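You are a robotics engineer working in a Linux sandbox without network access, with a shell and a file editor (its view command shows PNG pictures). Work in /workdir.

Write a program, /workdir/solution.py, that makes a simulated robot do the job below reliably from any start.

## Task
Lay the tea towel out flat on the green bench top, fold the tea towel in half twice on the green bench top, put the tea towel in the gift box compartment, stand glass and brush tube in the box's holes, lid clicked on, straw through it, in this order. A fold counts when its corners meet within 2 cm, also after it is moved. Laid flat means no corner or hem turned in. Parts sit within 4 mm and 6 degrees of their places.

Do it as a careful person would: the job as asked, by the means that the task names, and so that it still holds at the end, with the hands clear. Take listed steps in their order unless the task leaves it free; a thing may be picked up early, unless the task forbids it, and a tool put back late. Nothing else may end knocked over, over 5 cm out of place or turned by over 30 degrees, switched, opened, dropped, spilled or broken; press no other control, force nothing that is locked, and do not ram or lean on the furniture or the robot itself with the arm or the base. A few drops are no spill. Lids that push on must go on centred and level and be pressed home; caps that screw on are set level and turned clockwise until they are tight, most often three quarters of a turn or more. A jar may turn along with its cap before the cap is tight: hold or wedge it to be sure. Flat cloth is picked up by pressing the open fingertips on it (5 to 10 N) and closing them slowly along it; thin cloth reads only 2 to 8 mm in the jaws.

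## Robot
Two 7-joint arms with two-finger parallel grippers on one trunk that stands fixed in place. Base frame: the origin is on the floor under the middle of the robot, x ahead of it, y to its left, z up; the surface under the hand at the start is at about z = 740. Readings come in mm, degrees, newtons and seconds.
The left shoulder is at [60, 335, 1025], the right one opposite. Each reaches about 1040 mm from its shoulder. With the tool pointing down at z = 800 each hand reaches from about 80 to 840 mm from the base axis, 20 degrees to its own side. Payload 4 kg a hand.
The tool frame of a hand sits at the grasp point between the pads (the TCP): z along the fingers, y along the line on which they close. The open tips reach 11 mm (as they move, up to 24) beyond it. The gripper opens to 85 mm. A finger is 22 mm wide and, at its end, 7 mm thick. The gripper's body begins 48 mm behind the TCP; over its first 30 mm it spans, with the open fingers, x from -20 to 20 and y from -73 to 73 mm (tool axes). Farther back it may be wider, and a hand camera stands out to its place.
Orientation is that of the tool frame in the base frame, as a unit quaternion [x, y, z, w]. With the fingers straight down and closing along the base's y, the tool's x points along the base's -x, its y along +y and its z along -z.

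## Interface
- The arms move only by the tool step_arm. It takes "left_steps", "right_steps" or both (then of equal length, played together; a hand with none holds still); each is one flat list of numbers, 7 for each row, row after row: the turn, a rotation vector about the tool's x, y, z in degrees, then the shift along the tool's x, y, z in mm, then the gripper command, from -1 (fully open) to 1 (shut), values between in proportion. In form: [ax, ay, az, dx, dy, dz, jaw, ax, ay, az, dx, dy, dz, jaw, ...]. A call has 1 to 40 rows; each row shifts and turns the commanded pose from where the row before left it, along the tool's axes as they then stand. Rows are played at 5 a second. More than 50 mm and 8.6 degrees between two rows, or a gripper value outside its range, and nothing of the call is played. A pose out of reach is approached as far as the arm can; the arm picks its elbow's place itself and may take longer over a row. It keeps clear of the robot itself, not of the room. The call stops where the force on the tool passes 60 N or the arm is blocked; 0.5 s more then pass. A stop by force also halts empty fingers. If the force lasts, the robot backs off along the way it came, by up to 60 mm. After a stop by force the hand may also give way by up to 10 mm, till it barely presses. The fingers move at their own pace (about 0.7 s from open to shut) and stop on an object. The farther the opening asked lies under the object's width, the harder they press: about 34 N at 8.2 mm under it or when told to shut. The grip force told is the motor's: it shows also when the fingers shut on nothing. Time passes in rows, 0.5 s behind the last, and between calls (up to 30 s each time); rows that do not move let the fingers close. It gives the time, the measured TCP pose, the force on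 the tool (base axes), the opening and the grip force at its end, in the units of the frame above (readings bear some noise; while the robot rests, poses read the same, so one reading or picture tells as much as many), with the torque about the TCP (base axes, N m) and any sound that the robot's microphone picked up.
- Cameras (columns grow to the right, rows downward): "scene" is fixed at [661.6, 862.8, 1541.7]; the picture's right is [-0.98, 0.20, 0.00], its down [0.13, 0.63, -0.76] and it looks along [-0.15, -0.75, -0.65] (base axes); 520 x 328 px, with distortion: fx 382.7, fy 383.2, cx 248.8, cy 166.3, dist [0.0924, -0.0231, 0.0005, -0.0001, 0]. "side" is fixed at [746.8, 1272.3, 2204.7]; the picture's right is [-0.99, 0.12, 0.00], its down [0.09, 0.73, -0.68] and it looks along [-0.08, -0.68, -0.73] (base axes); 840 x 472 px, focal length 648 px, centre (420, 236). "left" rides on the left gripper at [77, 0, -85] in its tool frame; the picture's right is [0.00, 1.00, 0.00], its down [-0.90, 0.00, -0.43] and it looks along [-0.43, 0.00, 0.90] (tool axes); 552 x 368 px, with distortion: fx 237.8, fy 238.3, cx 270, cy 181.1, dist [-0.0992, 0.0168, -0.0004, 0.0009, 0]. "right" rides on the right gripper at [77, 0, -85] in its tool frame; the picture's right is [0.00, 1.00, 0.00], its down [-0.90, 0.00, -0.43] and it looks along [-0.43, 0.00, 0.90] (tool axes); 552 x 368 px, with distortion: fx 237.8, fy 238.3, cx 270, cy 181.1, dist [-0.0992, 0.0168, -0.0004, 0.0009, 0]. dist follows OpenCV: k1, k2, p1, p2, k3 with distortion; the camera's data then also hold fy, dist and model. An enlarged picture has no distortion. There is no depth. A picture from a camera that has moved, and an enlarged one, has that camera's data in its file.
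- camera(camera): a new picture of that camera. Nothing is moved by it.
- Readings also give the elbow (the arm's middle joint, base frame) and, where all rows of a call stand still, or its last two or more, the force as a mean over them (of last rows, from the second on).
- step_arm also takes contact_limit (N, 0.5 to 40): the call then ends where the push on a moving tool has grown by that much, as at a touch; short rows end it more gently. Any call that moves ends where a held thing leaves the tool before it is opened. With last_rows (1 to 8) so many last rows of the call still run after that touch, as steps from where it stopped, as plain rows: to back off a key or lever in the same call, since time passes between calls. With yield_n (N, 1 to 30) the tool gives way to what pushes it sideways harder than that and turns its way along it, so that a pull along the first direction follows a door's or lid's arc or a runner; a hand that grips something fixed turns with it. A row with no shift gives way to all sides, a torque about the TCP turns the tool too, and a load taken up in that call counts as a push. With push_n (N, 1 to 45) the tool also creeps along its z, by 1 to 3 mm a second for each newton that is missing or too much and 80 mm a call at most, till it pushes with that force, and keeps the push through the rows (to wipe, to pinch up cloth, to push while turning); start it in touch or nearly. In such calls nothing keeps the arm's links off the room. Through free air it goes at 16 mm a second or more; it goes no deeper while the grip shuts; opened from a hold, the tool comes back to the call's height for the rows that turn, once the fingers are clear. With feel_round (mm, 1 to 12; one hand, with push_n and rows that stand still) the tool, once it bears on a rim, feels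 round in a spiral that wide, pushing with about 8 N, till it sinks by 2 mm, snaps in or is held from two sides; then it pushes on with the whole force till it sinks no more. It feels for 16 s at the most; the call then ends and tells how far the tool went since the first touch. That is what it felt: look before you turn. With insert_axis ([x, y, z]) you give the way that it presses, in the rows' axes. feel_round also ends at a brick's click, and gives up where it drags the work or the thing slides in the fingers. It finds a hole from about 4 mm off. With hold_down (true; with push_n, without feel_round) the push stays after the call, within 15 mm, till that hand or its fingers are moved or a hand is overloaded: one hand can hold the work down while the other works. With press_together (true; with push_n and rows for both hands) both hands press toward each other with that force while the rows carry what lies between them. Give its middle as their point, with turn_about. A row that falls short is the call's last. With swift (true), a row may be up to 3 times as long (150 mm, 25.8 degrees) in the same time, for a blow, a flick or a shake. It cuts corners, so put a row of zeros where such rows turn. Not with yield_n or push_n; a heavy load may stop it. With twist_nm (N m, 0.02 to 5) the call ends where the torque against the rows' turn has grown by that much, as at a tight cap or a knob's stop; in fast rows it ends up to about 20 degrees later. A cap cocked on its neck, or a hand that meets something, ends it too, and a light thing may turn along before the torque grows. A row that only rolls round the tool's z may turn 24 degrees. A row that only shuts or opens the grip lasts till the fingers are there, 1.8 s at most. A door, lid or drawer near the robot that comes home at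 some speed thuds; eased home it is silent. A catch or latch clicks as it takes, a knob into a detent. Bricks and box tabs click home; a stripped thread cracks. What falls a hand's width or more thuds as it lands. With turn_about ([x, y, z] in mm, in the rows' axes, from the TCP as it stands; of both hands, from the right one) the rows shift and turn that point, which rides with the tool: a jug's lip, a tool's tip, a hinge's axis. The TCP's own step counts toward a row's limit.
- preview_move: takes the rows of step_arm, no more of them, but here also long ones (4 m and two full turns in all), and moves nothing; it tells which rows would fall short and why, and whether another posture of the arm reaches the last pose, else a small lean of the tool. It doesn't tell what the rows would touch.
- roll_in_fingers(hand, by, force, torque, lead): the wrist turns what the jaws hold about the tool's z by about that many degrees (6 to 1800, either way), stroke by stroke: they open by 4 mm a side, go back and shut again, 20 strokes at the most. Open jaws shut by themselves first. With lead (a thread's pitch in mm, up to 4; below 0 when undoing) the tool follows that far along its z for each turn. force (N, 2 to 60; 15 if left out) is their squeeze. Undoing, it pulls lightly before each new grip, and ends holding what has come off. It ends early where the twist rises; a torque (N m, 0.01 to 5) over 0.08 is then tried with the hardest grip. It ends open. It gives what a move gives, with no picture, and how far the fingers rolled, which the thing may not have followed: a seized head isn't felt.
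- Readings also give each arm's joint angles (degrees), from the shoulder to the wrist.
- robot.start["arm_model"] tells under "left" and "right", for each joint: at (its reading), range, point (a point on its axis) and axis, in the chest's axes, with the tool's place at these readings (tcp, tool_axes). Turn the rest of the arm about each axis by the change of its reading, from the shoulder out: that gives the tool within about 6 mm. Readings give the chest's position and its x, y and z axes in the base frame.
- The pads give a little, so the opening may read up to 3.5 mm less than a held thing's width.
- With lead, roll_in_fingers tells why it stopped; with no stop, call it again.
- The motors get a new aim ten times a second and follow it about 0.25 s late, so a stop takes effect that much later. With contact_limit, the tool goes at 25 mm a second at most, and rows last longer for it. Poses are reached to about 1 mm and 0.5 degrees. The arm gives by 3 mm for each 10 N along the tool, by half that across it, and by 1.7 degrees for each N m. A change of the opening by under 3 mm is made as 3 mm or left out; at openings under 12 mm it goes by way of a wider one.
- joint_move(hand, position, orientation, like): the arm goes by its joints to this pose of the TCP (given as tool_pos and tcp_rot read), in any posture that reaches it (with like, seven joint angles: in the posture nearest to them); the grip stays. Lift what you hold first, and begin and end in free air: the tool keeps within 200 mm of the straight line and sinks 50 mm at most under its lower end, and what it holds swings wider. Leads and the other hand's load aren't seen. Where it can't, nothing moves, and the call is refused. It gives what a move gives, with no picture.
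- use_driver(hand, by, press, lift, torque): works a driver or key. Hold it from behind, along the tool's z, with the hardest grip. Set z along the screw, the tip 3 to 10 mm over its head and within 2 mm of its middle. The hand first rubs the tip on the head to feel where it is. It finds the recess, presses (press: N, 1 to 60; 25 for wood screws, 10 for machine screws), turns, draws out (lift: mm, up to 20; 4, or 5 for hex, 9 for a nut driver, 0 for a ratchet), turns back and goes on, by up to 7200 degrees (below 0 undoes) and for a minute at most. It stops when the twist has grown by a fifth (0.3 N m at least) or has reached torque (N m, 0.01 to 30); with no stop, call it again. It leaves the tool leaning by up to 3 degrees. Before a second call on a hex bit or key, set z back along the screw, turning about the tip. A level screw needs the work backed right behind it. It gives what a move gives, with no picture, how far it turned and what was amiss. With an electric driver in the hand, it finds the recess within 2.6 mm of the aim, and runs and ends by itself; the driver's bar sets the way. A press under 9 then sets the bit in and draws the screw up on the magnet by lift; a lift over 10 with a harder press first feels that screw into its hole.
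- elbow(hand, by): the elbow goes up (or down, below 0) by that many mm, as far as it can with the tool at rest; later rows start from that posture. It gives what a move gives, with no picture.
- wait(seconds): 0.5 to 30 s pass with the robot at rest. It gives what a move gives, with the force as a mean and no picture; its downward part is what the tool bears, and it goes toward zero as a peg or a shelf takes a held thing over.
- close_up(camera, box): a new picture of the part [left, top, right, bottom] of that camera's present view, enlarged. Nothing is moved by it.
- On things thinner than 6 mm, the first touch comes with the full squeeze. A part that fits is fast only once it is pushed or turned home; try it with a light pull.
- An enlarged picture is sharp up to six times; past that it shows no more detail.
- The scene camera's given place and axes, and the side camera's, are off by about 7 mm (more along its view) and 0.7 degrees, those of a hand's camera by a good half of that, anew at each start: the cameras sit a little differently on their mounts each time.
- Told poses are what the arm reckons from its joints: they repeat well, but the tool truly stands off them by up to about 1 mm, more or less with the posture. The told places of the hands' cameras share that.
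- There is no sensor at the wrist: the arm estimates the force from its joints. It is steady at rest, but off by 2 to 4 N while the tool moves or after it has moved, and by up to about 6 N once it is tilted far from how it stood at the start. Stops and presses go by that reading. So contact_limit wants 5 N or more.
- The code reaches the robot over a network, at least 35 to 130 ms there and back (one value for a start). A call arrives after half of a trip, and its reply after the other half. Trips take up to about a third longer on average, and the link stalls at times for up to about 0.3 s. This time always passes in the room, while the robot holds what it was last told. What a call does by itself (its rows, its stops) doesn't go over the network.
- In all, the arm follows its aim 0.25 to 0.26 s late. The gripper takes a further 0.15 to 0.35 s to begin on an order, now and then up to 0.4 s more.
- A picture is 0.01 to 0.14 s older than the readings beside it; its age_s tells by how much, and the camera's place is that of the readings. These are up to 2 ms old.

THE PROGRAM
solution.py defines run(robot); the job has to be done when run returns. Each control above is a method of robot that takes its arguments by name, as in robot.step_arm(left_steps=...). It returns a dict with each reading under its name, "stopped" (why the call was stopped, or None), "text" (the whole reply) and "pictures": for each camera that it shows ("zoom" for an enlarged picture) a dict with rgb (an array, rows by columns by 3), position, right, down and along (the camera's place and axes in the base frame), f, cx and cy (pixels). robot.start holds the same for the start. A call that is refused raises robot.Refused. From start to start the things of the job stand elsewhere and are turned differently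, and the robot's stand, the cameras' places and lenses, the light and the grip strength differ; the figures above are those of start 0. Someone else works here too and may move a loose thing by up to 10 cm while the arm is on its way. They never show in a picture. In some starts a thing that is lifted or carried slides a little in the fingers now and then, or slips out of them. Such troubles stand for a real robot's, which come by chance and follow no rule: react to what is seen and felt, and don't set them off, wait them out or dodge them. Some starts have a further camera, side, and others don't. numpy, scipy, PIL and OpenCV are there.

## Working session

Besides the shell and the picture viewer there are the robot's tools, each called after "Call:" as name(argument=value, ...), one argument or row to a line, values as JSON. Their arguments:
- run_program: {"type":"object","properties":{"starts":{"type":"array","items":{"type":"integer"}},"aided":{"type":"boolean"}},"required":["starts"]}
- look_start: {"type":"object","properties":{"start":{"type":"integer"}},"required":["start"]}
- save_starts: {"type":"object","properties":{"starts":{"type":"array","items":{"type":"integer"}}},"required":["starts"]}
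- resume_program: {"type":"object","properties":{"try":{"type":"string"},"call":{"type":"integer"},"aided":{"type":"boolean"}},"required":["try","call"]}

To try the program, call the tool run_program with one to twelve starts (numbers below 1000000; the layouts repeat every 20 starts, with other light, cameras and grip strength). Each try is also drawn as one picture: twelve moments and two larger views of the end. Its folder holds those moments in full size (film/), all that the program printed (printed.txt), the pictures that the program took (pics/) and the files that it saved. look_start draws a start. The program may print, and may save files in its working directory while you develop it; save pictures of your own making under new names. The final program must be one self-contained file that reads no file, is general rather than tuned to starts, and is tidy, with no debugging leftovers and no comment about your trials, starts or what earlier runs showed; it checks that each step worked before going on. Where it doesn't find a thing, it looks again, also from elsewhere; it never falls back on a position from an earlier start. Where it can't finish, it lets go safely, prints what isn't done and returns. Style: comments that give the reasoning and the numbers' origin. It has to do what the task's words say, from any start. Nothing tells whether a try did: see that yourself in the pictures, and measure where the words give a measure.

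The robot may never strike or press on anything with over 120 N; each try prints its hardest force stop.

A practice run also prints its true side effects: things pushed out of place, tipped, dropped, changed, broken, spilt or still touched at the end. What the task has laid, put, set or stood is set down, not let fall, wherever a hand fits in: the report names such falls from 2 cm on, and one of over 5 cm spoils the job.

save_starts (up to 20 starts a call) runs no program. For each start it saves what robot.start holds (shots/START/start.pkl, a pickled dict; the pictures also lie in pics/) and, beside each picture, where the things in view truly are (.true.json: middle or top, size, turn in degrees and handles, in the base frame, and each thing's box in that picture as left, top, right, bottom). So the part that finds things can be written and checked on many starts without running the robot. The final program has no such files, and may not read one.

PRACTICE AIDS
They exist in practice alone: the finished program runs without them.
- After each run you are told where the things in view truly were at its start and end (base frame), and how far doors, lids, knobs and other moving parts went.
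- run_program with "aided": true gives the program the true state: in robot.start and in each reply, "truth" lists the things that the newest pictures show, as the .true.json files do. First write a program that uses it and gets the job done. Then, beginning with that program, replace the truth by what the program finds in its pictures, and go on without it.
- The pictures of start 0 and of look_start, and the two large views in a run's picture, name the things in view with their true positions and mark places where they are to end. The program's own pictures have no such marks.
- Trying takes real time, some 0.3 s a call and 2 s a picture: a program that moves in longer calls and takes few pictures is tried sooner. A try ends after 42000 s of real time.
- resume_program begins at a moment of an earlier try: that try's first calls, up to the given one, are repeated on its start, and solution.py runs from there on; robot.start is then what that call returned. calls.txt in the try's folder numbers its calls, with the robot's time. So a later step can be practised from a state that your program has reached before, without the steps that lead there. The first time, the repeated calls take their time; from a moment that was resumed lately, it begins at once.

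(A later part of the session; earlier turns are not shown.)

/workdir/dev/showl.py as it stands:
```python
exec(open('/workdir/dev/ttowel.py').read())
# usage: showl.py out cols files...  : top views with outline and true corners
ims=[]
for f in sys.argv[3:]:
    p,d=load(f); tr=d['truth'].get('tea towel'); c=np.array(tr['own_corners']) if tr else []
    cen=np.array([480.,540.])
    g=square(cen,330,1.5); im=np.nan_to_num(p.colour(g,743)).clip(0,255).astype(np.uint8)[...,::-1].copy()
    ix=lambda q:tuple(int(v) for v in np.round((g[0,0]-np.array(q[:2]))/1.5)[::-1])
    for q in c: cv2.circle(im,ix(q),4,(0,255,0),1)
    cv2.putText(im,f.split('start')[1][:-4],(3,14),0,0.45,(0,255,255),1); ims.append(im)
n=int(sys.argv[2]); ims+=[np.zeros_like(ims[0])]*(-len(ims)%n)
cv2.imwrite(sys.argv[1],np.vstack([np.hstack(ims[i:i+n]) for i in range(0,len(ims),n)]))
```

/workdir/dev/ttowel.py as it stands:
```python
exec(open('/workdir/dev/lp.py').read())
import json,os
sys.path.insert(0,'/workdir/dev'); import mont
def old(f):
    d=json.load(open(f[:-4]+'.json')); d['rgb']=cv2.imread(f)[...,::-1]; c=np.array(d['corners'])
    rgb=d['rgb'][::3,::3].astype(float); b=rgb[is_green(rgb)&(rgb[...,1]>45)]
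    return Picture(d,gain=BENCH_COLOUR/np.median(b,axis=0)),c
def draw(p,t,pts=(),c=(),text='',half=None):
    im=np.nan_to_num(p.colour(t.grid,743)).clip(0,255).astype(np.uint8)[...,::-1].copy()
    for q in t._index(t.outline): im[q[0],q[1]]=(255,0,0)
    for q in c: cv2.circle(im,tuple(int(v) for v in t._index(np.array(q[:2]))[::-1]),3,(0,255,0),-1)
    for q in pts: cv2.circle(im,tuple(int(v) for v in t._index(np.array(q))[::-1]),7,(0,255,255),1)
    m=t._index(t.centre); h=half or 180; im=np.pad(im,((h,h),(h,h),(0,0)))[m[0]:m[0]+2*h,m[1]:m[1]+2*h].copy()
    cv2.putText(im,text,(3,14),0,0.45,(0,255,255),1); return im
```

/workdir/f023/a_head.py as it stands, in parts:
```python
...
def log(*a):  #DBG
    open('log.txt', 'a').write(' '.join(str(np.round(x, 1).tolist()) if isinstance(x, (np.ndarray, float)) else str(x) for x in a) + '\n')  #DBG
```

View /workdir/v/good.png

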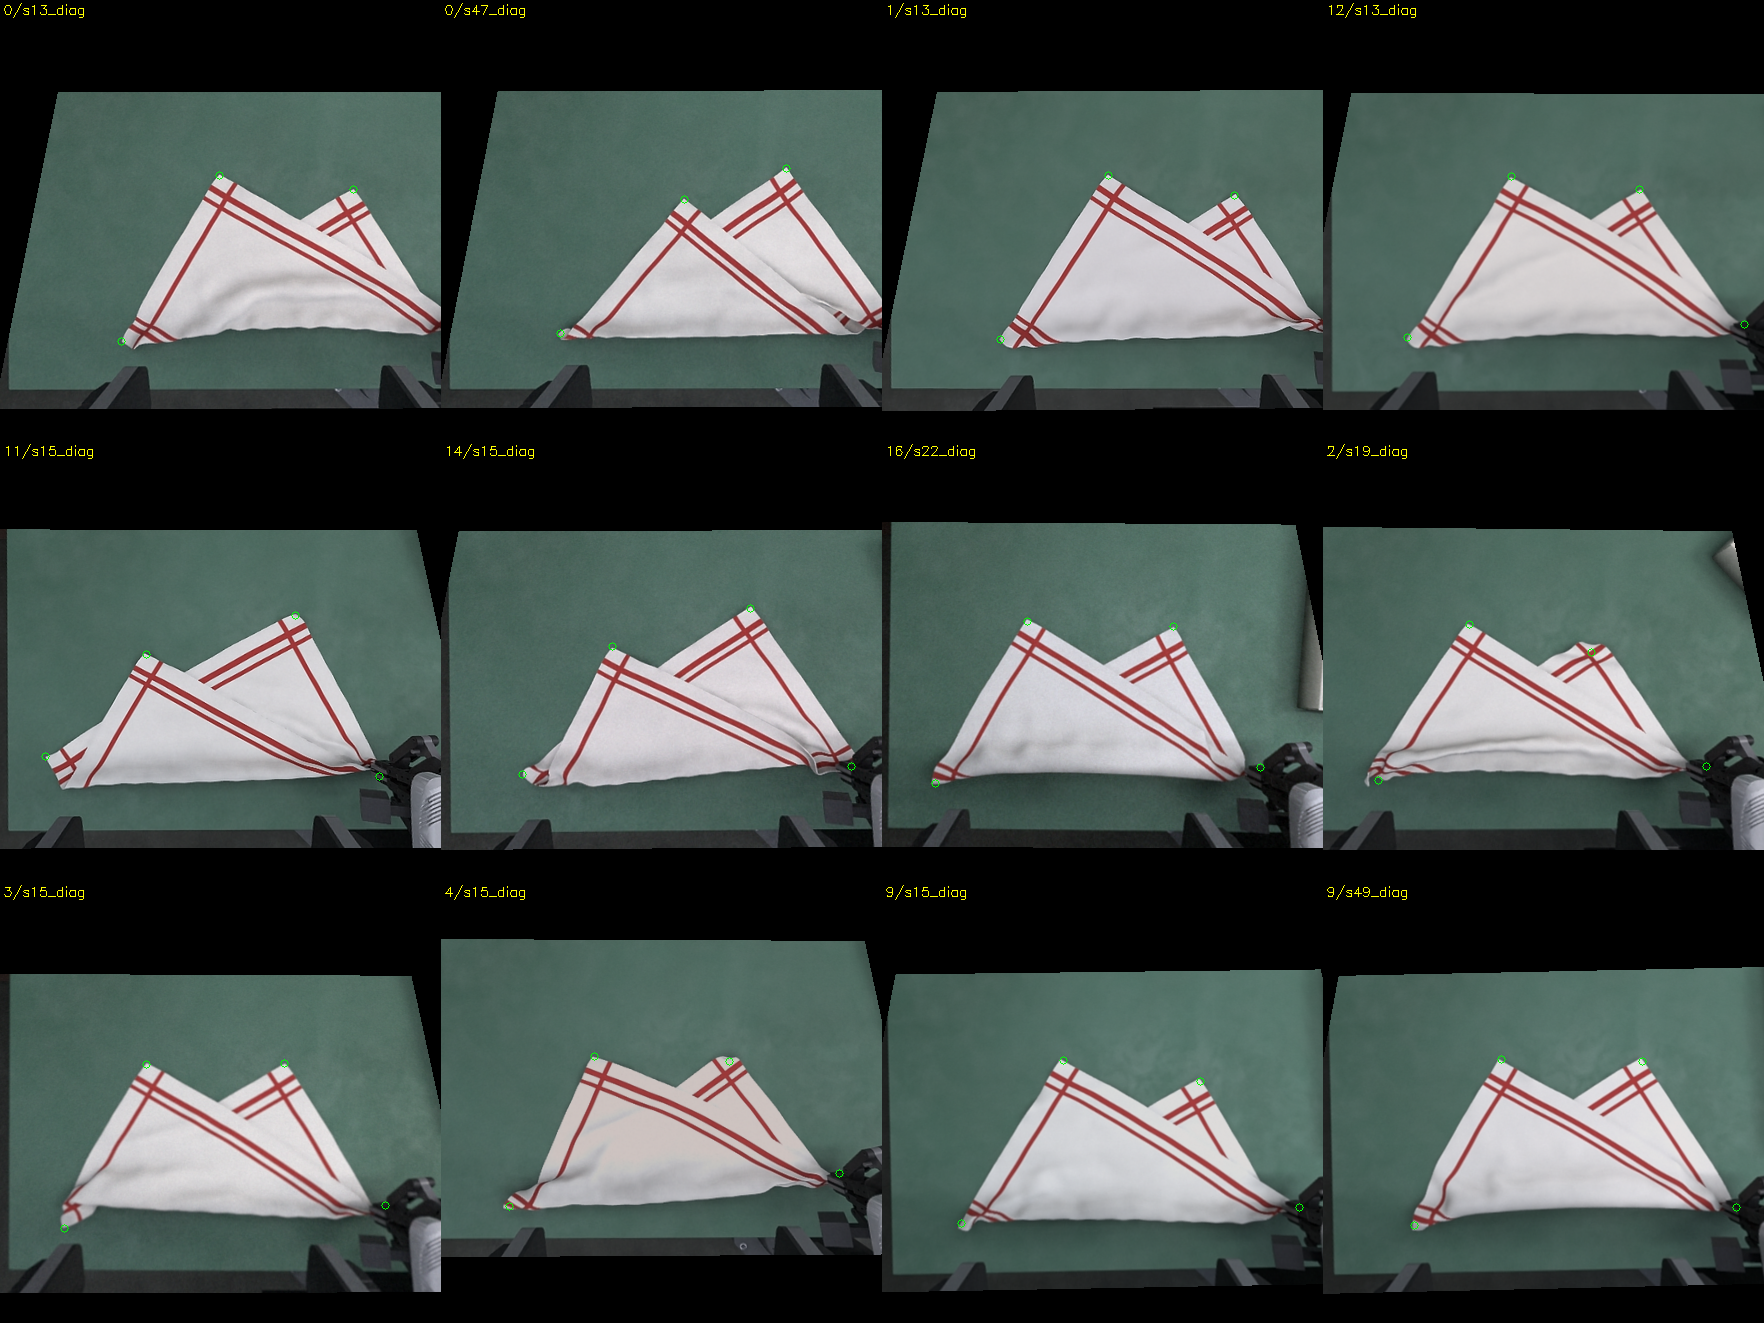

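View /workdir/v/bad.png

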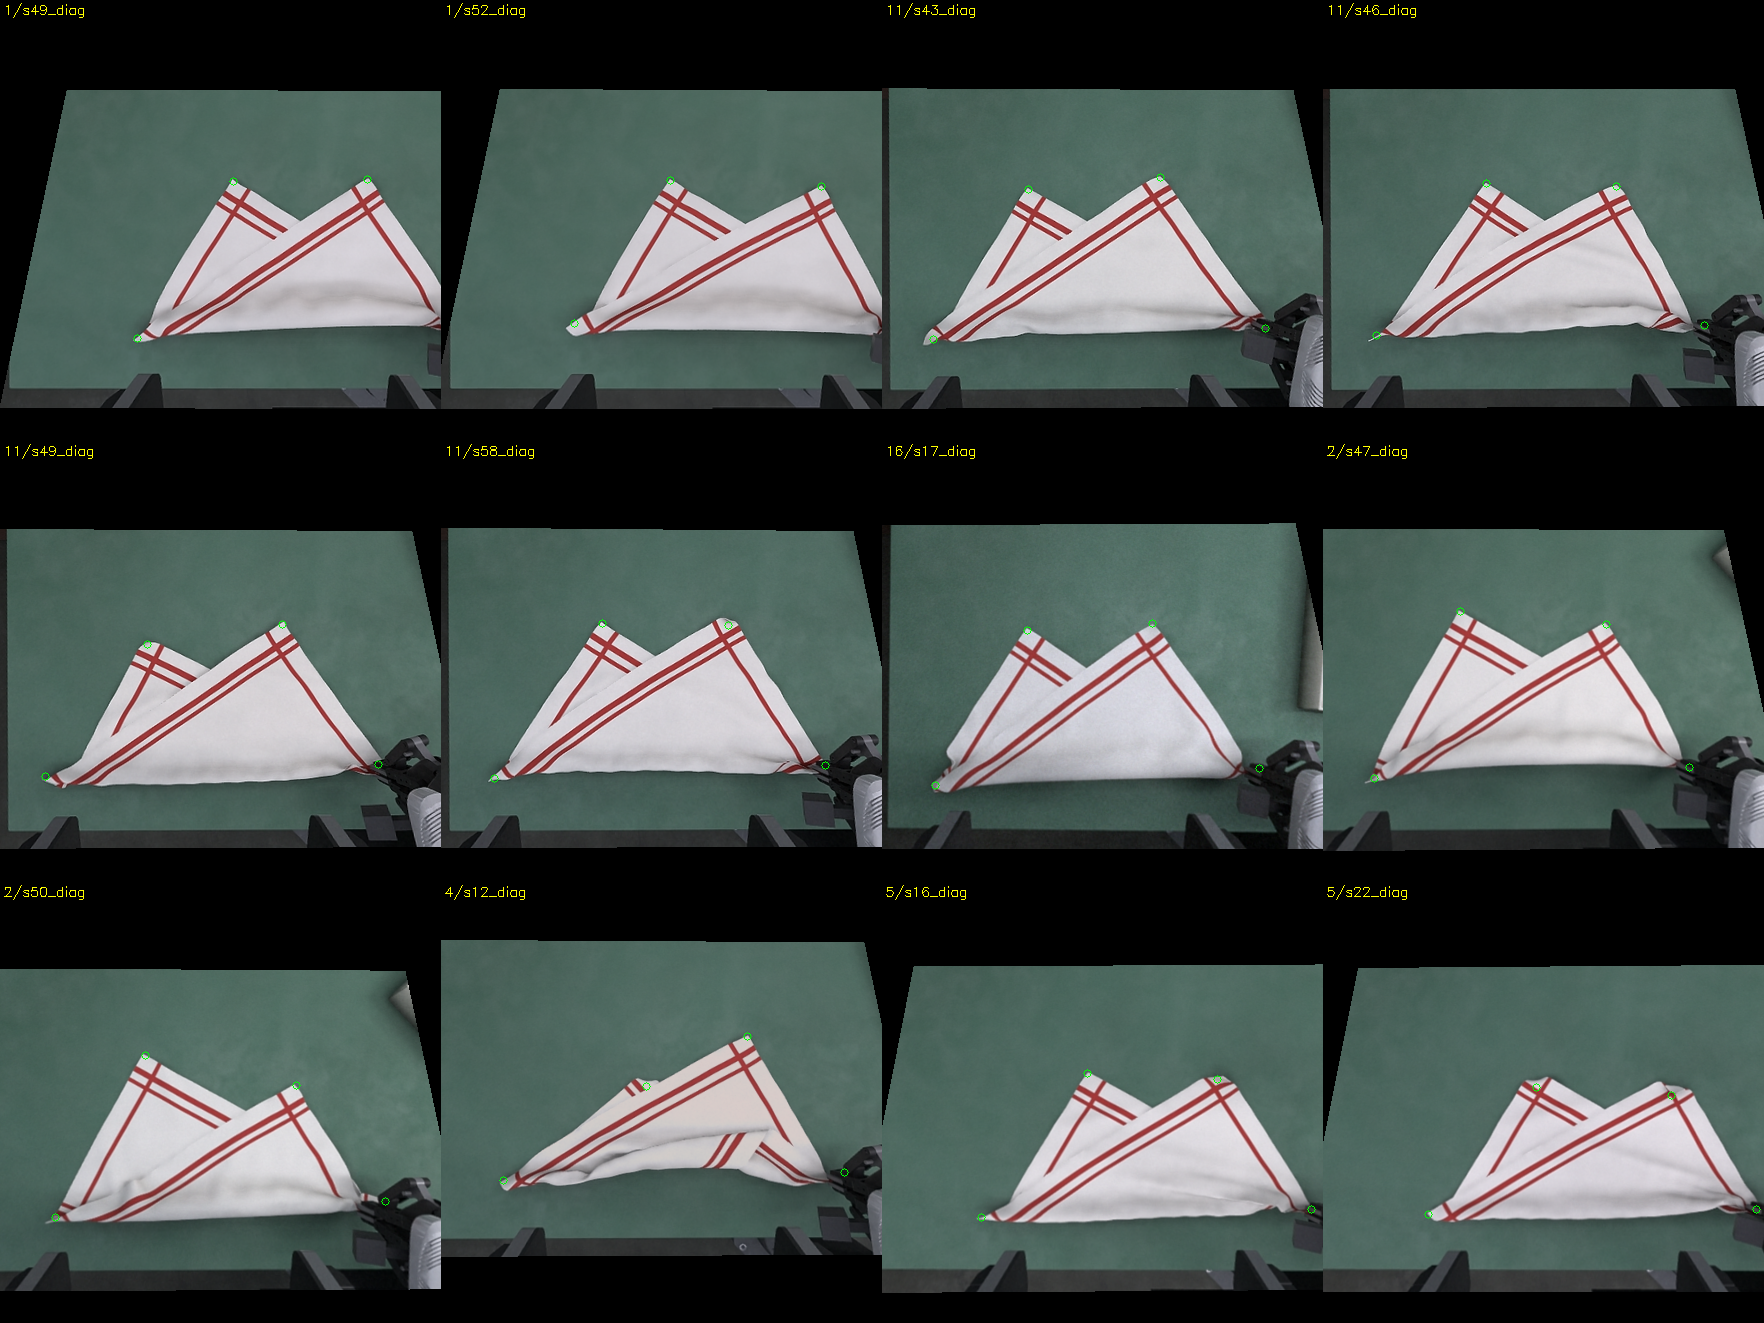

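```bash
cd /workdir; cat > dev/drawstat.py <<'E'
import glob,re,sys,numpy as np
for d in sorted(glob.glob('runs/%s_start*'%sys.argv[1])):
    try: L=open(d+'/log.txt').read().split('\n')
    except: continue
    for i,l in enumerate(L):
        m=re.match(r'LOOK (\d+) tail',l)
        if m:
            j=max(k for k in range(i) if re.match(r'LOOK \d+ state',L[k]))
            c=np.array(eval(re.search(r'true (\[\[.*\]\])',L[j+1]).group(1)))
            pins=[x for x in L[j:i] if 'PINCH left' in x]
            p=np.array(eval(re.search(r'(\[[^\]]*\])',pins[-1]).group(1)))
            dist=np.linalg.norm(c[:,:2]-p,axis=1)
            c2=np.array(eval(re.search(r'true (\[\[.*\]\])',L[i+1]).group(1)))
            held=c2[:,2].argmax()
            long=next(x for x in L[i:] if x.startswith('LONG')).split()[1]
            print(d[5:],L[j].split()[1],'->',m.group(1),'LONG',long,'pinches',len(pins),'w',pins[-1].split()[-1],'dist',dist.round().astype(int).tolist(),'z',(c[dist.argmin(),2]-740),'held',held,c2[held,2]-740,'diag',int(np.linalg.norm(c2[held]-c2[held-2])), '***' if int(long)<468 else '')
E
python3 dev/drawstat.py 027
```

```text
027_start0 11 -> 12 LONG 511 pinches 1 w 1.5 dist [19, 69, 193, 114] z 22 held 0 54 diag 524 
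027_start0 41 -> 42 LONG 417 pinches 1 w 3.2 dist [195, 213, 20, 23] z 2 held 2 39 diag 407 ***
027_start0 43 -> 44 LONG 431 pinches 1 w 3.6 dist [24, 24, 397, 383] z 1 held 0 55 diag 451 ***
027_start0 45 -> 46 LONG 500 pinches 1 w 2.7 dist [441, 415, 21, 50] z 7 held 2 42 diag 518 
027_start1 11 -> 12 LONG 505 pinches 1 w 2.2 dist [21, 88, 271, 81] z 11 held 0 50 diag 522 
027_start1 39 -> 40 LONG 448 pinches 1 w 2.5 dist [26, 108, 266, 160] z 1 held 0 57 diag 463 ***
027_start1 41 -> 42 LONG 397 pinches 1 w 3.2 dist [430, 288, 42, 83] z 4 held 3 29 diag 212 ***
027_start1 43 -> 44 LONG 408 pinches 1 w 3.6 dist [86, 105, 390, 225] z 1 held 2 17 diag 315 ***
027_start1 45 -> 46 LONG 337 pinches 1 w 3.2 dist [26, 48, 312, 326] z 1 held 0 38 diag 326 ***
027_start1 47 -> 48 LONG 454 pinches 1 w 2.9 dist [338, 209, 14, 26] z 7 held 3 48 diag 452 ***
027_start1 50 -> 51 LONG 474 pinches 1 w 1.4 dist [206, 440, 251, 18] z 18 held 3 60 diag 466 
027_start1 53 -> 54 LONG 478 pinches 1 w 2.2 dist [214, 432, 233, 14] z 27 held 3 67 diag 474 
027_start11 11 -> 12 LONG 447 pinches 1 w 2.0 dist [22, 44, 184, 27] z 9 held 0 46 diag 465 ***
027_start11 13 -> 14 LONG 479 pinches 1 w 2.3 dist [440, 310, 36, 209] z 1 held 2 14 diag 506 
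027_start11 41 -> 42 LONG 485 pinches 1 w 3.5 dist [136, 236, 23, 159] z 2 held 2 54 diag 489 
027_start11 44 -> 45 LONG 514 pinches 1 w 1.7 dist [511, 240, 9, 262] z 28 held 2 57 diag 513 
027_start11 47 -> 48 LONG 491 pinches 1 w 2.9 dist [24, 242, 505, 392] z 1 held 0 35 diag 515 
027_start11 50 -> 51 LONG 488 pinches 1 w 2.3 dist [508, 394, 22, 257] z 8 held 2 47 diag 490 
027_start11 53 -> 54 LONG 500 pinches 1 w 2.0 dist [18, 218, 504, 390] z 14 held 0 49 diag 506 
027_start11 56 -> 57 LONG 511 pinches 1 w 2.0 dist [16, 267, 511, 272] z 16 held 0 53 diag 515 
027_start11 59 -> 60 LONG 510 pinches 1 w 2.9 dist [507, 395, 19, 245] z 12 held 2 53 diag 518 
027_start11 62 -> 63 LONG 425 pinches 1 w 2.3 dist [510, 238, 19, 223] z 9 held 2 37 diag 403 ***
027_start11 64 -> 65 LONG 421 pinches 1 w 4.3 dist [12, 20, 405, 221] z 1 held 1 56 diag 431 ***
027_start12 11 -> 12 LONG 498 pinches 1 w 2.1 dist [21, 73, 244, 141] z 17 held 0 55 diag 513 
027_start12 39 -> 40 LONG 500 pinches 1 w 2.4 dist [63, 234, 24, 104] z 6 held 2 60 diag 515 
027_start14 11 -> 12 LONG 453 pinches 1 w 2.0 dist [256, 198, 24, 186] z 1 held 2 56 diag 471 ***
027_start14 13 -> 14 LONG 462 pinches 1 w 3.1 dist [25, 148, 451, 247] z 1 held 0 34 diag 483 ***
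027_start14 41 -> 42 LONG 483 pinches 1 w 2.3 dist [47, 248, 24, 156] z 1 held 2 64 diag 498 
027_start16 11 -> 12 LONG 413 pinches 1 w 2.1 dist [14, 64, 281, 86] z 26 held 0 59 diag 423 ***
027_start16 13 -> 14 LONG 437 pinches 1 w 2.5 dist [385, 246, 61, 23] z 1 held 3 49 diag 444 ***
027_start16 15 -> 16 LONG 480 pinches 1 w 2.5 dist [157, 11, 337, 459] z 1 held 1 38 diag 491 
027_start16 18 -> 19 LONG 381 pinches 2 w 2.9 dist [25, 273, 170, 385] z 4 held 0 49 diag 320 ***
027_start16 20 -> 21 LONG 481 pinches 1 w 2.5 dist [391, 220, 93, 21] z 12 held 3 55 diag 479 
027_start2 11 -> 12 LONG 413 pinches 1 w 2.4 dist [16, 85, 249, 117] z 8 held 0 50 diag 416 ***
027_start2 13 -> 14 LONG 426 pinches 1 w 4.0 dist [418, 285, 40, 155] z 1 held 1 53 diag 187 ***
027_start2 15 -> 16 LONG 440 pinches 1 w 3.6 dist [26, 123, 367, 269] z 1 held 0 59 diag 419 ***
027_start2 17 -> 18 LONG 493 pinches 1 w 2.8 dist [424, 259, 24, 176] z 10 held 2 50 diag 477 
027_start2 45 -> 46 LONG 468 pinches 1 w 12.0 dist [128, 104, 144, 26] z 1 held 3 49 diag 473 
027_start2 48 -> 49 LONG 476 pinches 1 w 1.6 dist [224, 478, 254, 20] z 9 held 3 56 diag 475 
027_start2 51 -> 52 LONG 473 pinches 1 w 2.0 dist [239, 463, 255, 22] z 4 held 3 48 diag 486 
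027_start2 54 -> 55 LONG 473 pinches 1 w 2.0 dist [240, 456, 252, 21] z 6 held 3 48 diag 450 
027_start3 11 -> 12 LONG 441 pinches 1 w 2.3 dist [22, 64, 256, 57] z 13 held 0 46 diag 462 ***
027_start3 13 -> 14 LONG 505 pinches 1 w 1.7 dist [438, 277, 17, 147] z 20 held 2 48 diag 497 
027_start4 10 -> 11 LONG 483 pinches 1 w 2.7 dist [254, 173, 23, 194] z 1 held 2 41 diag 506 
027_start4 13 -> 14 LONG 490 pinches 1 w 2.3 dist [24, 190, 434, 272] z 15 held 0 52 diag 501 
027_start4 39 -> 40 LONG 488 pinches 1 w 3.1 dist [47, 201, 27, 127] z 3 held 2 38 diag 513 
027_start5 11 -> 12 LONG 493 pinches 1 w 2.3 dist [273, 227, 24, 210] z 1 held 2 48 diag 510 
027_start5 14 -> 15 LONG 500 pinches 1 w 3.1 dist [482, 263, 22, 158] z 9 held 2 47 diag 519 
027_start5 17 -> 18 LONG 487 pinches 1 w 2.7 dist [7, 216, 500, 390] z 4 held 0 33 diag 487 
027_start5 20 -> 21 LONG 484 pinches 1 w 2.3 dist [487, 377, 20, 226] z 7 held 2 41 diag 498 
027_start5 23 -> 24 LONG 467 pinches 1 w 2.1 dist [473, 267, 18, 210] z 14 held 2 50 diag 466 ***
027_start5 25 -> 26 LONG 402 pinches 1 w 5.2 dist [8, 135, 473, 255] z 19 held 0 46 diag 382 ***
027_start5 27 -> 28 LONG 423 pinches 1 w 5.2 dist [385, 206, 52, 46] z 2 held 0 1 diag 449 ***
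027_start5 29 -> 30 LONG 473 pinches 1 w 2.7 dist [24, 92, 436, 350] z 1 held 0 30 diag 476 
027_start7 11 -> 12 LONG 422 pinches 1 w 2.4 dist [19, 77, 257, 141] z 17 held 0 46 diag 427 ***
027_start7 13 -> 14 LONG 458 pinches 1 w 3.2 dist [422, 273, 53, 134] z 1 held 0 3 diag 448 ***
027_start7 41 -> 42 LONG 418 pinches 1 w 2.8 dist [47, 25, 178, 273] z 1 held 1 39 diag 425 ***
027_start7 43 -> 44 LONG 423 pinches 1 w 4.8 dist [407, 430, 154, 14] z 10 held 3 34 diag 420 ***
027_start7 45 -> 46 LONG 418 pinches 1 w 4.3 dist [27, 24, 301, 397] z 1 held 0 50 diag 352 ***
027_start7 47 -> 48 LONG 425 pinches 1 w 4.3 dist [403, 412, 96, 26] z 1 held 3 22 diag 420 ***
027_start7 49 -> 50 LONG 413 pinches 1 w 2.8 dist [15, 25, 365, 408] z 9 held 0 36 diag 320 ***
027_start7 51 -> 52 LONG 411 pinches 1 w 3.6 dist [393, 396, 117, 79] z 1 held 1 30 diag 338 ***
027_start7 53 -> 54 LONG 424 pinches 1 w 3.6 dist [19, 16, 343, 348] z 30 held 0 45 diag 375 ***
027_start7 55 -> 56 LONG 430 pinches 1 w 3.2 dist [426, 408, 109, 89] z 1 held 1 17 diag 343 ***
027_start7 57 -> 58 LONG 450 pinches 1 w 1.5 dist [17, 135, 321, 348] z 16 held 0 27 diag 462 ***
027_start9 11 -> 12 LONG 440 pinches 1 w 3.3 dist [273, 225, 25, 174] z 1 held 2 36 diag 461 ***
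027_start9 13 -> 14 LONG 497 pinches 1 w 3.3 dist [26, 139, 435, 269] z 1 held 0 51 diag 515 
027_start9 45 -> 46 LONG 462 pinches 1 w 12.9 dist [147, 246, 136, 22] z 14 held 3 47 diag 452 ***
027_start9 47 -> 48 LONG 472 pinches 1 w 2.7 dist [196, 25, 295, 459] z 1 held 1 52 diag 481 
```

```bash
cd /workdir; r=runs/027_start; sed -i 's/cen=np.array(\[480.,540.\])/import os; cen=np.array(eval(os.environ.get("CEN","[480.,540.]")),float)/' dev/showl.py; CEN=[560,600] python3 dev/showl.py v/short.png 4 ${r}11/s13_state.png ${r}14/s13_state.png ${r}16/s13_state.png ${r}2/s13_state.png ${r}3/s13_state.png ${r}7/s13_state.png ${r}9/s13_state.png ${r}2/s15_state.png ${r}1/s41_state.png ${r}7/s43_state.png ${r}7/s47_state.png ${r}0/s43_state.png
```

```text
(no output)
```

View /workdir/v/short.png

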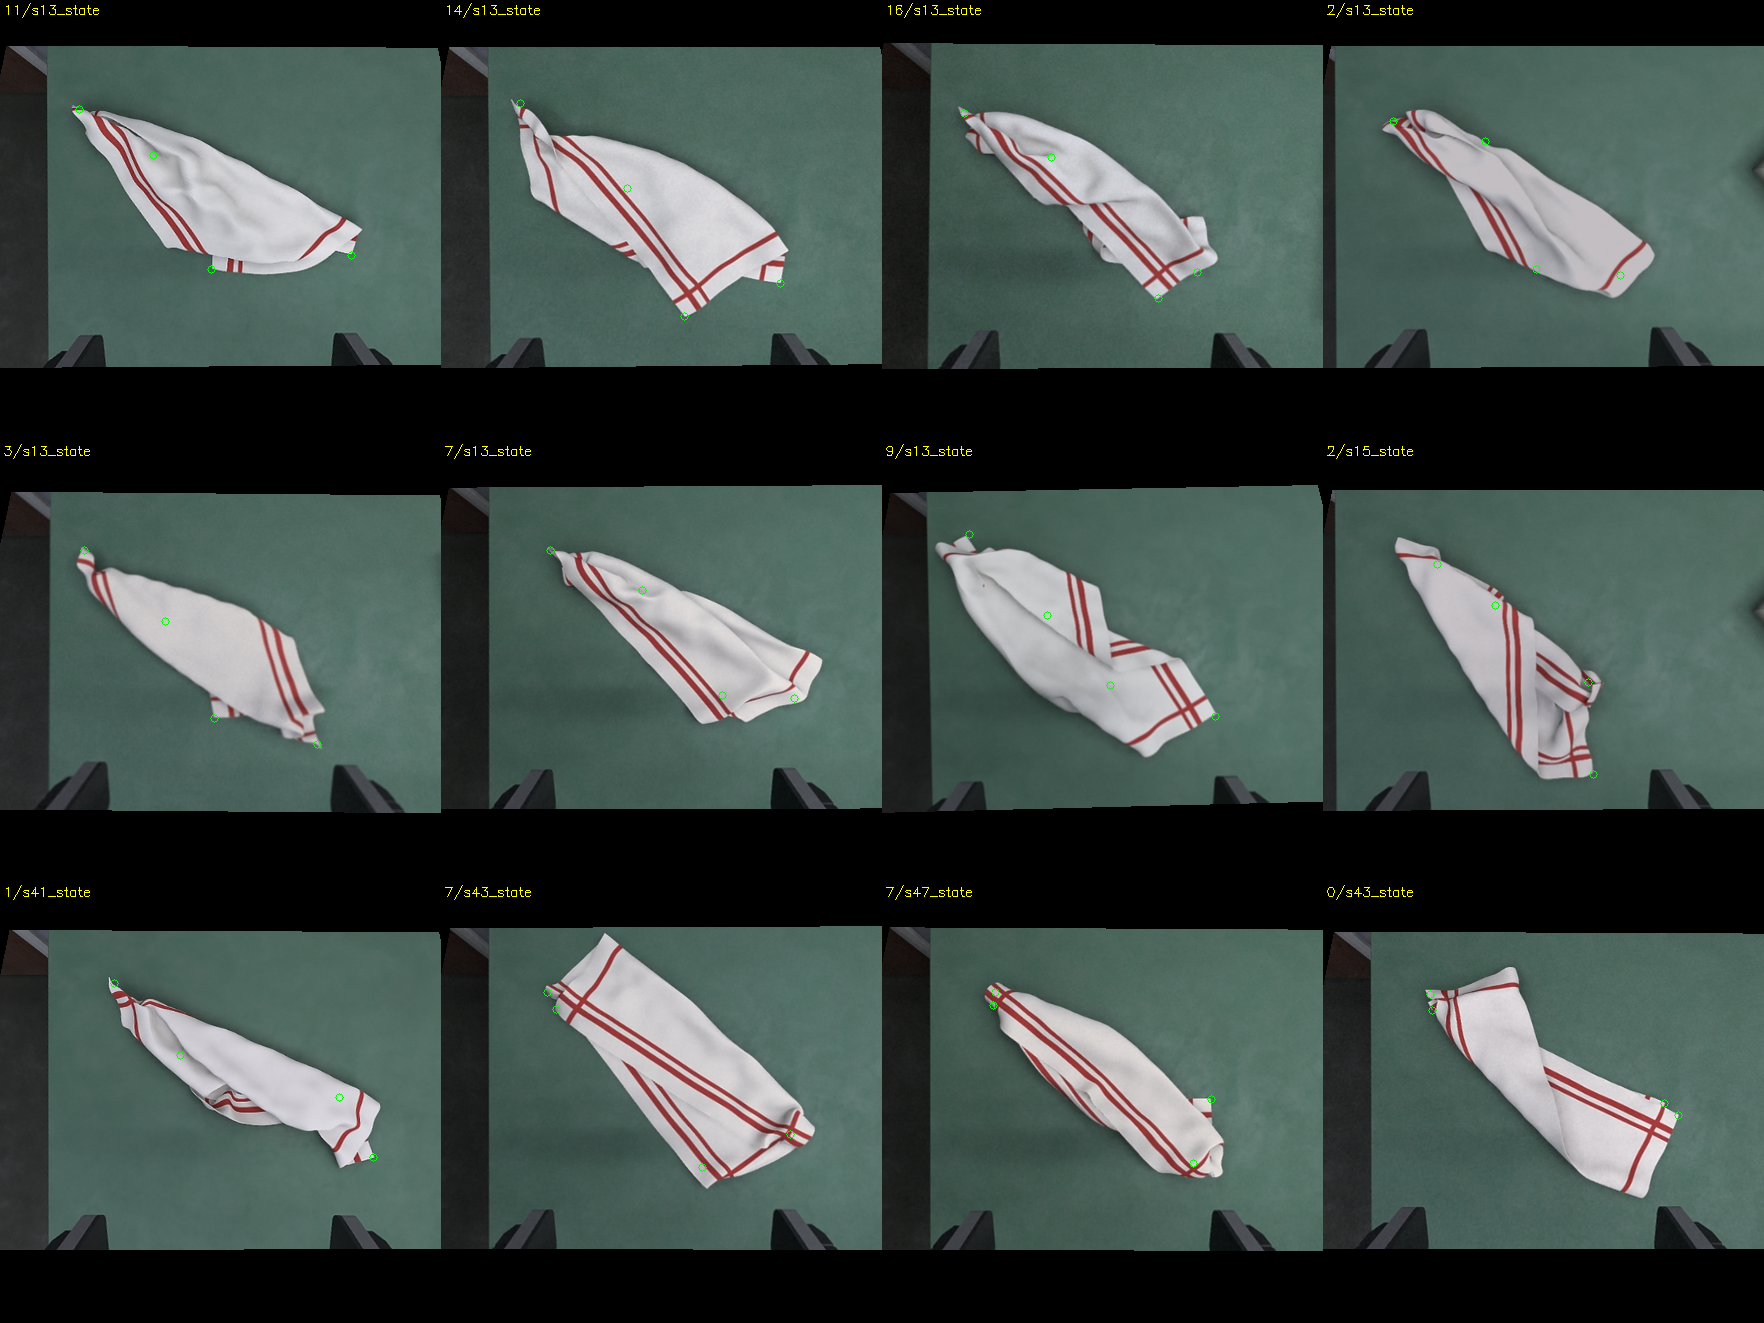

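```bash
cd /workdir; for s in 0 1 2 3 4 7 9 11 12 14 16; do echo "== $s"; grep -A2 "^LOOK [0-9]* state" runs/027_start$s/log.txt | grep -v "^--" | paste - - - | grep "STATE \(1.0\|0.9\|0.8\)" | sed -E 's/LOOK ([0-9]+) state t ([0-9.]+) real [0-9]+ \[.whole., ([0-9.]+),[^\t]*\t *true (\[\[.*\]\]) open ([0-9.]+) top ([0-9.]+) sides (\[[^]]*\]).*STATE [0-9.]+/\1 \3 \4 open \5 top \6 \7/' | cut -c1-250; done
```

```text
== 0
14 0.97 [[288, 639, 741], [581, 618, 743], [565, 193, 752], [299, 206, 749]] open 0.94 top 763.0 [293, 425, 266, 433] patches [20, 573, 564, 423] sides [270, 438, 294, 432] skew 27 []
15 1.0 [[310, 592, 741], [604, 585, 743], [607, 155, 749], [328, 162, 749]] open 0.99 top 756.0 [294, 430, 279, 430] patches [180, 594, 562, 384] sides [283, 435, 295, 435] skew 23 ['ironed']
16 1.03 [[288, 625, 741], [579, 624, 742], [578, 187, 741], [285, 198, 744]] open 0.99 top 751.0 [291, 437, 293, 427] patches [461, 510, 387, 456] sides [294, 429, 291, 438] skew 7 []
17 1.04 [[263, 654, 741], [559, 658, 742], [571, 221, 741], [276, 220, 742]] open 1.0 top 746.0 [296, 437, 295, 434] patches [461, 546, 535, 483] sides [294, 435, 294, 439] skew 6 ['ironed']
     true [[564, 202, 741], [268, 217, 743], [295, 653, 744], [584, 616, 741]] open 0.98 top 752.0 sides [296, 436, 291, 414] diag 525 508	STATE 1.0 patches [0, 465, 436, 429] sides [297, 438, 290, 417] skew 15 []	LOOK 49 state t 528.1 real 4731 ['wh
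     true [[600, 158, 741], [303, 169, 743], [320, 603, 744], [608, 578, 741]] open 0.97 top 752.0 sides [297, 434, 289, 420] diag 525 510	STATE 1.0 patches [0, 486, 459, 398] sides [297, 438, 290, 421] skew 17 ['ironed']	LOOK 50 state t 552.6 real 4
     true [[577, 197, 742], [288, 199, 742], [264, 614, 750], [514, 577, 743]] open 0.92 top 759.0 sides [289, 415, 252, 385] diag 521 440	STATE 0.9 patches [522, 263, 173, 0] sides [285, 427, 287, 397] skew 52 []	LOOK 51 state t 578.7 real 5234 ['wh
     true [[582, 192, 743], [290, 199, 743], [280, 606, 751], [541, 607, 741]] open 0.96 top 762.0 sides [292, 407, 261, 417] diag 512 479	STATE 1.0 patches [531, 378, 49, 240] sides [292, 415, 282, 419] skew 26 []	LOOK 52 state t 602.0 real 5370 ['w
     true [[584, 167, 745], [288, 162, 744], [274, 591, 745], [551, 585, 741]] open 1.0 top 748.0 sides [296, 429, 277, 419] diag 525 498	STATE 1.0 patches [571, 463, 402, 279] sides [300, 432, 277, 442] skew 14 ['ironed']	LOOK 53 state t 628.3 real 
     true [[578, 185, 746], [286, 196, 743], [284, 620, 749], [560, 605, 741]] open 0.99 top 751.0 sides [292, 424, 276, 420] diag 525 492	STATE 1.0 patches [573, 369, 441, 294] sides [294, 429, 280, 441] skew 22 []	
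== 1
14 1.0 [[289, 638, 741], [582, 618, 741], [575, 195, 744], [291, 204, 741]] open 0.97 top 750.0 [293, 423, 284, 434] patches [373, 501, 546, 371] sides [285, 433, 293, 424] skew 21 []
15 1.03 [[292, 633, 741], [589, 623, 741], [583, 188, 741], [290, 197, 741]] open 1.0 top 746.0 [297, 435, 293, 436] patches [432, 517, 555, 441] sides [294, 435, 297, 435] skew 12 ['ironed']
     true [[310, 183, 748], [585, 207, 755], [578, 620, 745], [289, 620, 741]] open 0.97 top 755.0 sides [276, 413, 289, 437] diag 512 508	STATE 1.0 patches [362, 508, 544, 357] sides [282, 440, 291, 421] skew -2 []	LOOK 57 state t 672.7 real 6294 ['
     true [[307, 188, 747], [592, 202, 755], [584, 632, 741], [286, 624, 741]] open 1.0 top 755.0 sides [285, 430, 298, 436] diag 523 521	STATE 1.0 patches [461, 522, 569, 479] sides [292, 439, 295, 436] skew 3 ['ironed']	
== 2
20 0.97 [[577, 355, 748], [308, 366, 755], [293, 791, 752], [584, 769, 741]] open 0.94 top 764.0 [269, 425, 292, 414] patches [308, 407, 495, 477] sides [277, 435, 296, 418] skew 34 []
21 1.03 [[587, 276, 741], [304, 284, 755], [288, 709, 753], [581, 707, 741]] open 1.0 top 755.0 [283, 425, 293, 431] patches [472, 447, 432, 544] sides [288, 438, 297, 432] skew 14 ['ironed']
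== 3
16 0.98 [[571, 310, 765], [291, 314, 741], [294, 749, 744], [578, 715, 741]] open 0.94 top 765.0 [281, 435, 286, 405] patches [247, 477, 481, 301] sides [288, 435, 285, 421] skew 39 []
17 0.99 [[598, 281, 754], [314, 286, 741], [304, 717, 744], [591, 702, 741]] open 0.98 top 754.0 [284, 431, 287, 421] patches [267, 477, 465, 375] sides [289, 432, 285, 429] skew 32 ['ironed']
18 0.99 [[580, 297, 748], [288, 300, 741], [276, 713, 749], [544, 711, 741]] open 0.96 top 759.0 [292, 413, 268, 415] patches [551, 418, 130, 189] sides [294, 415, 270, 439] skew 17 []
19 1.03 [[608, 338, 747], [314, 344, 741], [313, 779, 741], [591, 755, 741]] open 0.99 top 748.0 [294, 435, 279, 417] patches [573, 454, 432, 236] sides [295, 435, 277, 436] skew 22 ['ironed']
20 1.02 [[580, 290, 747], [288, 297, 741], [284, 725, 744], [559, 708, 741]] open 0.99 top 754.0 [292, 428, 275, 418] patches [571, 425, 423, 238] sides [291, 430, 274, 440] skew 22 []
21 1.04 [[585, 297, 746], [291, 304, 741], [291, 739, 741], [571, 716, 741]] open 1.0 top 748.0 [294, 435, 280, 419] patches [562, 441, 418, 256] sides [295, 435, 280, 439] skew 19 ['ironed']
22 1.02 [[579, 290, 747], [285, 298, 741], [283, 727, 742], [561, 709, 741]] open 0.98 top 750.0 [294, 429, 278, 419] patches [582, 407, 420, 245] sides [295, 430, 296, 418] skew 27 []
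27 1.03 [[598, 326, 746], [302, 337, 741], [309, 771, 741], [589, 746, 741]] open 1.0 top 746.0 [296, 434, 281, 420] patches [587, 456, 459, 267] sides [297, 435, 299, 418] skew 22 []
28 1.03 [[556, 328, 746], [261, 335, 741], [264, 770, 741], [543, 746, 741]] open 0.99 top 747.0 [295, 435, 280, 418] patches [582, 479, 456, 263] sides [297, 433, 298, 420] skew 24 ['ironed']
29 1.03 [[580, 293, 746], [287, 301, 741], [286, 731, 741], [564, 712, 741]] open 1.0 top 750.0 [293, 430, 278, 419] patches [605, 371, 423, 288] sides [292, 432, 297, 420] skew 25 []
30 1.04 [[563, 308, 746], [267, 315, 741], [269, 748, 741], [550, 727, 741]] open 1.0 top 746.0 [296, 433, 281, 419] patches [582, 472, 461, 297] sides [297, 433, 299, 420] skew 22 ['ironed']
31 1.02 [[582, 290, 746], [291, 299, 741], [291, 726, 748], [565, 710, 741]] open 0.99 top 753.0 [291, 427, 274, 420] patches [605, 351, 454, 292] sides [292, 430, 296, 418] skew 29 []
32 1.04 [[557, 236, 746], [262, 249, 741], [280, 683, 741], [555, 655, 741]] open 1.0 top 749.0 [295, 434, 276, 419] patches [569, 445, 420, 306] sides [296, 435, 295, 421] skew 19 ['ironed']
33 1.03 [[584, 296, 746], [290, 302, 741], [287, 729, 742], [564, 716, 741]] open 1.0 top 751.0 [294, 427, 277, 420] patches [587, 380, 384, 299] sides [297, 429, 294, 421] skew 23 []
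34 1.04 [[576, 252, 746], [281, 256, 741], [283, 690, 741], [561, 671, 741]] open 1.0 top 748.0 [295, 434, 278, 419] patches [585, 477, 393, 297] sides [297, 435, 294, 421] skew 19 ['ironed']
35 1.03 [[581, 296, 745], [288, 304, 741], [291, 732, 744], [565, 716, 741]] open 1.0 top 753.0 [293, 428, 274, 420] patches [587, 378, 378, 292] sides [294, 432, 291, 420] skew 23 []
== 4
16 1.0 [[340, 715, 748], [628, 698, 741], [627, 278, 750], [336, 283, 741]] open 0.96 top 754.0 [288, 420, 291, 432] patches [373, 551, 553, 342] sides [294, 435, 290, 424] skew 25 []
17 1.03 [[352, 726, 746], [647, 710, 741], [628, 275, 743], [338, 293, 741]] open 1.0 top 748.0 [295, 435, 290, 433] patches [472, 558, 567, 479] sides [290, 435, 296, 436] skew 15 ['ironed']
     true [[632, 299, 756], [344, 301, 741], [357, 735, 741], [628, 682, 741]] open 0.94 top 760.0 sides [288, 434, 276, 383] diag 515 475	STATE 1.0 patches [425, 443, 461, 263] sides [292, 433, 274, 409] skew 31 []	LOOK 43 state t 469.4 real 4581 ['
     true [[666, 248, 751], [376, 253, 741], [384, 687, 741], [655, 644, 741]] open 0.95 top 754.0 sides [290, 434, 274, 396] diag 521 480	STATE 1.0 patches [544, 486, 443, 261] sides [295, 433, 272, 420] skew 33 ['ironed']	LOOK 44 state t 493.0 real
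     true [[626, 282, 750], [338, 281, 741], [327, 696, 741], [591, 692, 741]] open 0.97 top 757.0 sides [288, 415, 264, 411] diag 510 482	STATE 1.0 patches [526, 366, 263, 265] sides [288, 414, 267, 435] skew 16 []	LOOK 45 state t 514.9 real 4897 ['
     true [[628, 280, 747], [334, 279, 741], [318, 706, 741], [591, 692, 741]] open 0.99 top 751.0 sides [294, 427, 273, 413] diag 526 486	STATE 1.0 patches [564, 429, 427, 276] sides [295, 427, 291, 417] skew 30 ['ironed']	LOOK 46 state t 539.7 real
     true [[628, 282, 748], [338, 281, 741], [322, 700, 741], [593, 694, 741]] open 0.97 top 753.0 sides [290, 419, 271, 413] diag 518 485	STATE 1.0 patches [562, 362, 243, 294] sides [291, 420, 289, 418] skew 25 []	LOOK 47 state t 562.2 real 5274 ['
     true [[622, 277, 747], [326, 274, 741], [313, 707, 741], [592, 690, 741]] open 1.0 top 748.0 sides [296, 433, 279, 414] diag 529 493	STATE 1.0 patches [594, 499, 486, 317] sides [295, 435, 297, 417] skew 26 ['ironed']	LOOK 48 state t 586.7 real 
     true [[628, 274, 747], [337, 283, 741], [334, 705, 741], [608, 687, 741]] open 0.98 top 755.0 sides [291, 422, 274, 413] diag 521 486	STATE 1.0 patches [560, 387, 299, 288] sides [289, 423, 271, 438] skew 21 []	LOOK 49 state t 607.8 real 5635 ['
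     true [[643, 297, 746], [348, 310, 741], [357, 741, 741], [635, 715, 741]] open 1.0 top 746.0 sides [295, 431, 279, 418] diag 528 496	STATE 1.0 patches [616, 490, 454, 317] sides [297, 432, 277, 439] skew 20 ['ironed']	
== 7
16 0.98 [[580, 209, 745], [303, 210, 752], [290, 637, 741], [581, 620, 741]] open 0.96 top 761.0 [277, 427, 291, 411] patches [261, 357, 477, 465] sides [282, 430, 291, 414] skew 18 []
17 1.0 [[585, 205, 742], [293, 202, 751], [290, 635, 741], [585, 620, 741]] open 0.97 top 756.0 [292, 433, 295, 415] patches [427, 454, 461, 546] sides [294, 436, 294, 417] skew 7 ['ironed']
== 9
16 0.96 [[290, 701, 741], [582, 680, 741], [557, 251, 743], [306, 267, 741]] open 0.93 top 762.0 [292, 429, 251, 434] patches [384, 564, 504, 432] sides [252, 435, 292, 430] skew 28 []
17 0.97 [[342, 701, 741], [638, 681, 742], [611, 251, 741], [354, 268, 741]] open 0.95 top 758.0 [296, 430, 257, 433] patches [470, 567, 522, 488] sides [258, 430, 297, 432] skew 24 ['smoothed']
     true [[360, 649, 742], [655, 650, 742], [655, 215, 742], [388, 219, 741]] open 0.95 top 755.0 sides [295, 435, 267, 430] diag 524 507	STATE 1.0 patches [418, 560, 537, 490] sides [270, 429, 295, 435] skew 17 ['smoothed', 'ironed']	LOOK 20 state 
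     true [[289, 683, 741], [580, 685, 741], [577, 249, 741], [293, 262, 741]] open 0.99 top 757.0 sides [291, 436, 284, 421] diag 520 511	STATE 1.0 patches [495, 396, 272, 499] sides [283, 423, 289, 436] skew 8 []	LOOK 21 state t 218.6 real 1769 ['w
     true [[296, 704, 741], [593, 698, 741], [585, 262, 741], [295, 269, 741]] open 1.0 top 747.0 sides [297, 436, 290, 435] diag 528 522	STATE 1.0 patches [481, 569, 517, 497] sides [291, 435, 295, 436] skew 4 ['ironed']	LOOK 44 state t 409.0 real 3
STATE 1.0 patches [499, 447, 405, 481] sides [290, 433, 291, 423] skew -6 []	LOOK 51 state t 530.8 real 4135 ['whole', 1.0, [435.0, 468.0], 91, 442, 305]	     true [[583, 683, 749], [287, 685, 741], [296, 251, 741], [586, 264, 744]] open 0.98 top 750
STATE 1.0 patches [528, 450, 405, 594] sides [288, 435, 297, 424] skew -7 ['ironed']		
== 11
16 1.01 [[569, 290, 744], [281, 319, 749], [318, 750, 741], [603, 702, 746]] open 0.98 top 754.0 [289, 432, 289, 413] patches [510, 450, 461, 452] sides [292, 435, 291, 418] skew 18 []
17 1.03 [[553, 240, 741], [262, 269, 750], [295, 700, 741], [585, 662, 745]] open 1.0 top 751.0 [292, 432, 292, 423] patches [535, 481, 452, 515] sides [294, 439, 294, 424] skew 12 ['ironed']
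== 12
14 0.99 [[307, 699, 741], [589, 661, 750], [572, 254, 766], [290, 263, 741]] open 0.96 top 766.0 [284, 407, 283, 436] patches [231, 560, 589, 402] sides [290, 435, 288, 423] skew 30 []
15 1.01 [[307, 699, 741], [599, 668, 749], [578, 248, 748], [290, 263, 741]] open 0.99 top 751.0 [293, 420, 288, 436] patches [447, 562, 578, 517] sides [290, 436, 296, 428] skew 15 ['ironed']
     true [[572, 249, 752], [286, 249, 746], [289, 685, 745], [565, 663, 741]] open 0.96 top 758.0 sides [286, 436, 276, 414] diag 519 499	STATE 1.0 patches [256, 492, 492, 243] sides [289, 439, 282, 424] skew 21 []	LOOK 43 state t 421.3 real 3693 ['
     true [[571, 177, 748], [280, 174, 745], [273, 610, 745], [564, 607, 741]] open 0.99 top 750.0 sides [291, 436, 291, 430] diag 525 517	STATE 1.0 patches [477, 497, 465, 445] sides [292, 441, 292, 433] skew 10 ['ironed']	
== 14
16 1.02 [[292, 707, 747], [581, 688, 741], [569, 263, 741], [275, 276, 741]] open 0.99 top 749.0 [289, 425, 294, 431] patches [434, 544, 542, 357] sides [294, 433, 293, 423] skew 15 []
17 1.03 [[268, 679, 743], [560, 655, 741], [533, 224, 741], [239, 247, 741]] open 1.0 top 747.0 [292, 431, 294, 432] patches [447, 508, 519, 447] sides [294, 432, 294, 431] skew 9 ['ironed']
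     true [[571, 262, 754], [308, 278, 741], [323, 713, 746], [539, 652, 741]] open 0.89 top 769.0 sides [263, 435, 224, 391] diag 514 439	STATE 0.9 patches [74, 461, 461, 0] sides [267, 438, 247, 429] skew 44 []	LOOK 45 state t 464.2 real 4101 ['who
     true [[576, 263, 745], [287, 266, 741], [274, 681, 743], [523, 659, 741]] open 0.96 top 758.0 sides [289, 415, 249, 399] diag 515 458	STATE 1.0 patches [573, 342, 63, 83] sides [291, 418, 246, 440] skew 29 []	LOOK 46 state t 488.4 real 4200 ['wh
     true [[568, 296, 745], [276, 287, 741], [252, 719, 745], [514, 692, 741]] open 1.0 top 747.0 sides [292, 432, 263, 399] diag 528 469	STATE 1.0 patches [576, 405, 445, 2] sides [292, 436, 299, 402] skew 41 ['ironed']	LOOK 47 state t 513.2 real 43
     true [[576, 250, 744], [286, 263, 741], [288, 685, 747], [544, 650, 741]] open 0.99 top 751.0 sides [290, 422, 258, 401] diag 521 465	STATE 1.0 patches [558, 360, 373, 0] sides [291, 426, 297, 402] skew 40 []	LOOK 48 state t 537.0 real 4502 ['wh
     true [[608, 309, 743], [315, 329, 741], [330, 759, 745], [606, 725, 741]] open 1.0 top 749.0 sides [293, 430, 278, 416] diag 528 491	STATE 1.0 patches [551, 409, 472, 0] sides [293, 435, 304, 403] skew 40 ['ironed']	LOOK 49 state t 561.7 real 46
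     true [[578, 248, 746], [289, 260, 742], [286, 685, 747], [575, 677, 750]] open 1.0 top 752.0 sides [289, 425, 289, 429] diag 525 505	STATE 1.0 patches [607, 333, 389, 441] sides [289, 429, 294, 435] skew 21 []	LOOK 50 state t 585.5 real 4818 ['w
     true [[575, 279, 747], [282, 286, 741], [281, 718, 747], [576, 714, 747]] open 0.99 top 747.0 sides [293, 432, 295, 435] diag 528 519	STATE 1.0 patches [573, 414, 497, 535] sides [294, 436, 300, 439] skew 12 ['ironed']	
== 16
23 1.02 [[296, 302, 747], [588, 312, 741], [578, 733, 750], [286, 740, 741]] open 0.98 top 750.0 [292, 421, 292, 438] patches [429, 618, 501, 344] sides [294, 441, 295, 426] skew 0 []
24 1.03 [[297, 310, 749], [588, 311, 741], [590, 744, 745], [293, 745, 741]] open 0.98 top 749.0 [291, 433, 297, 435] patches [436, 636, 508, 481] sides [292, 439, 298, 435] skew -5 ['ironed']
```

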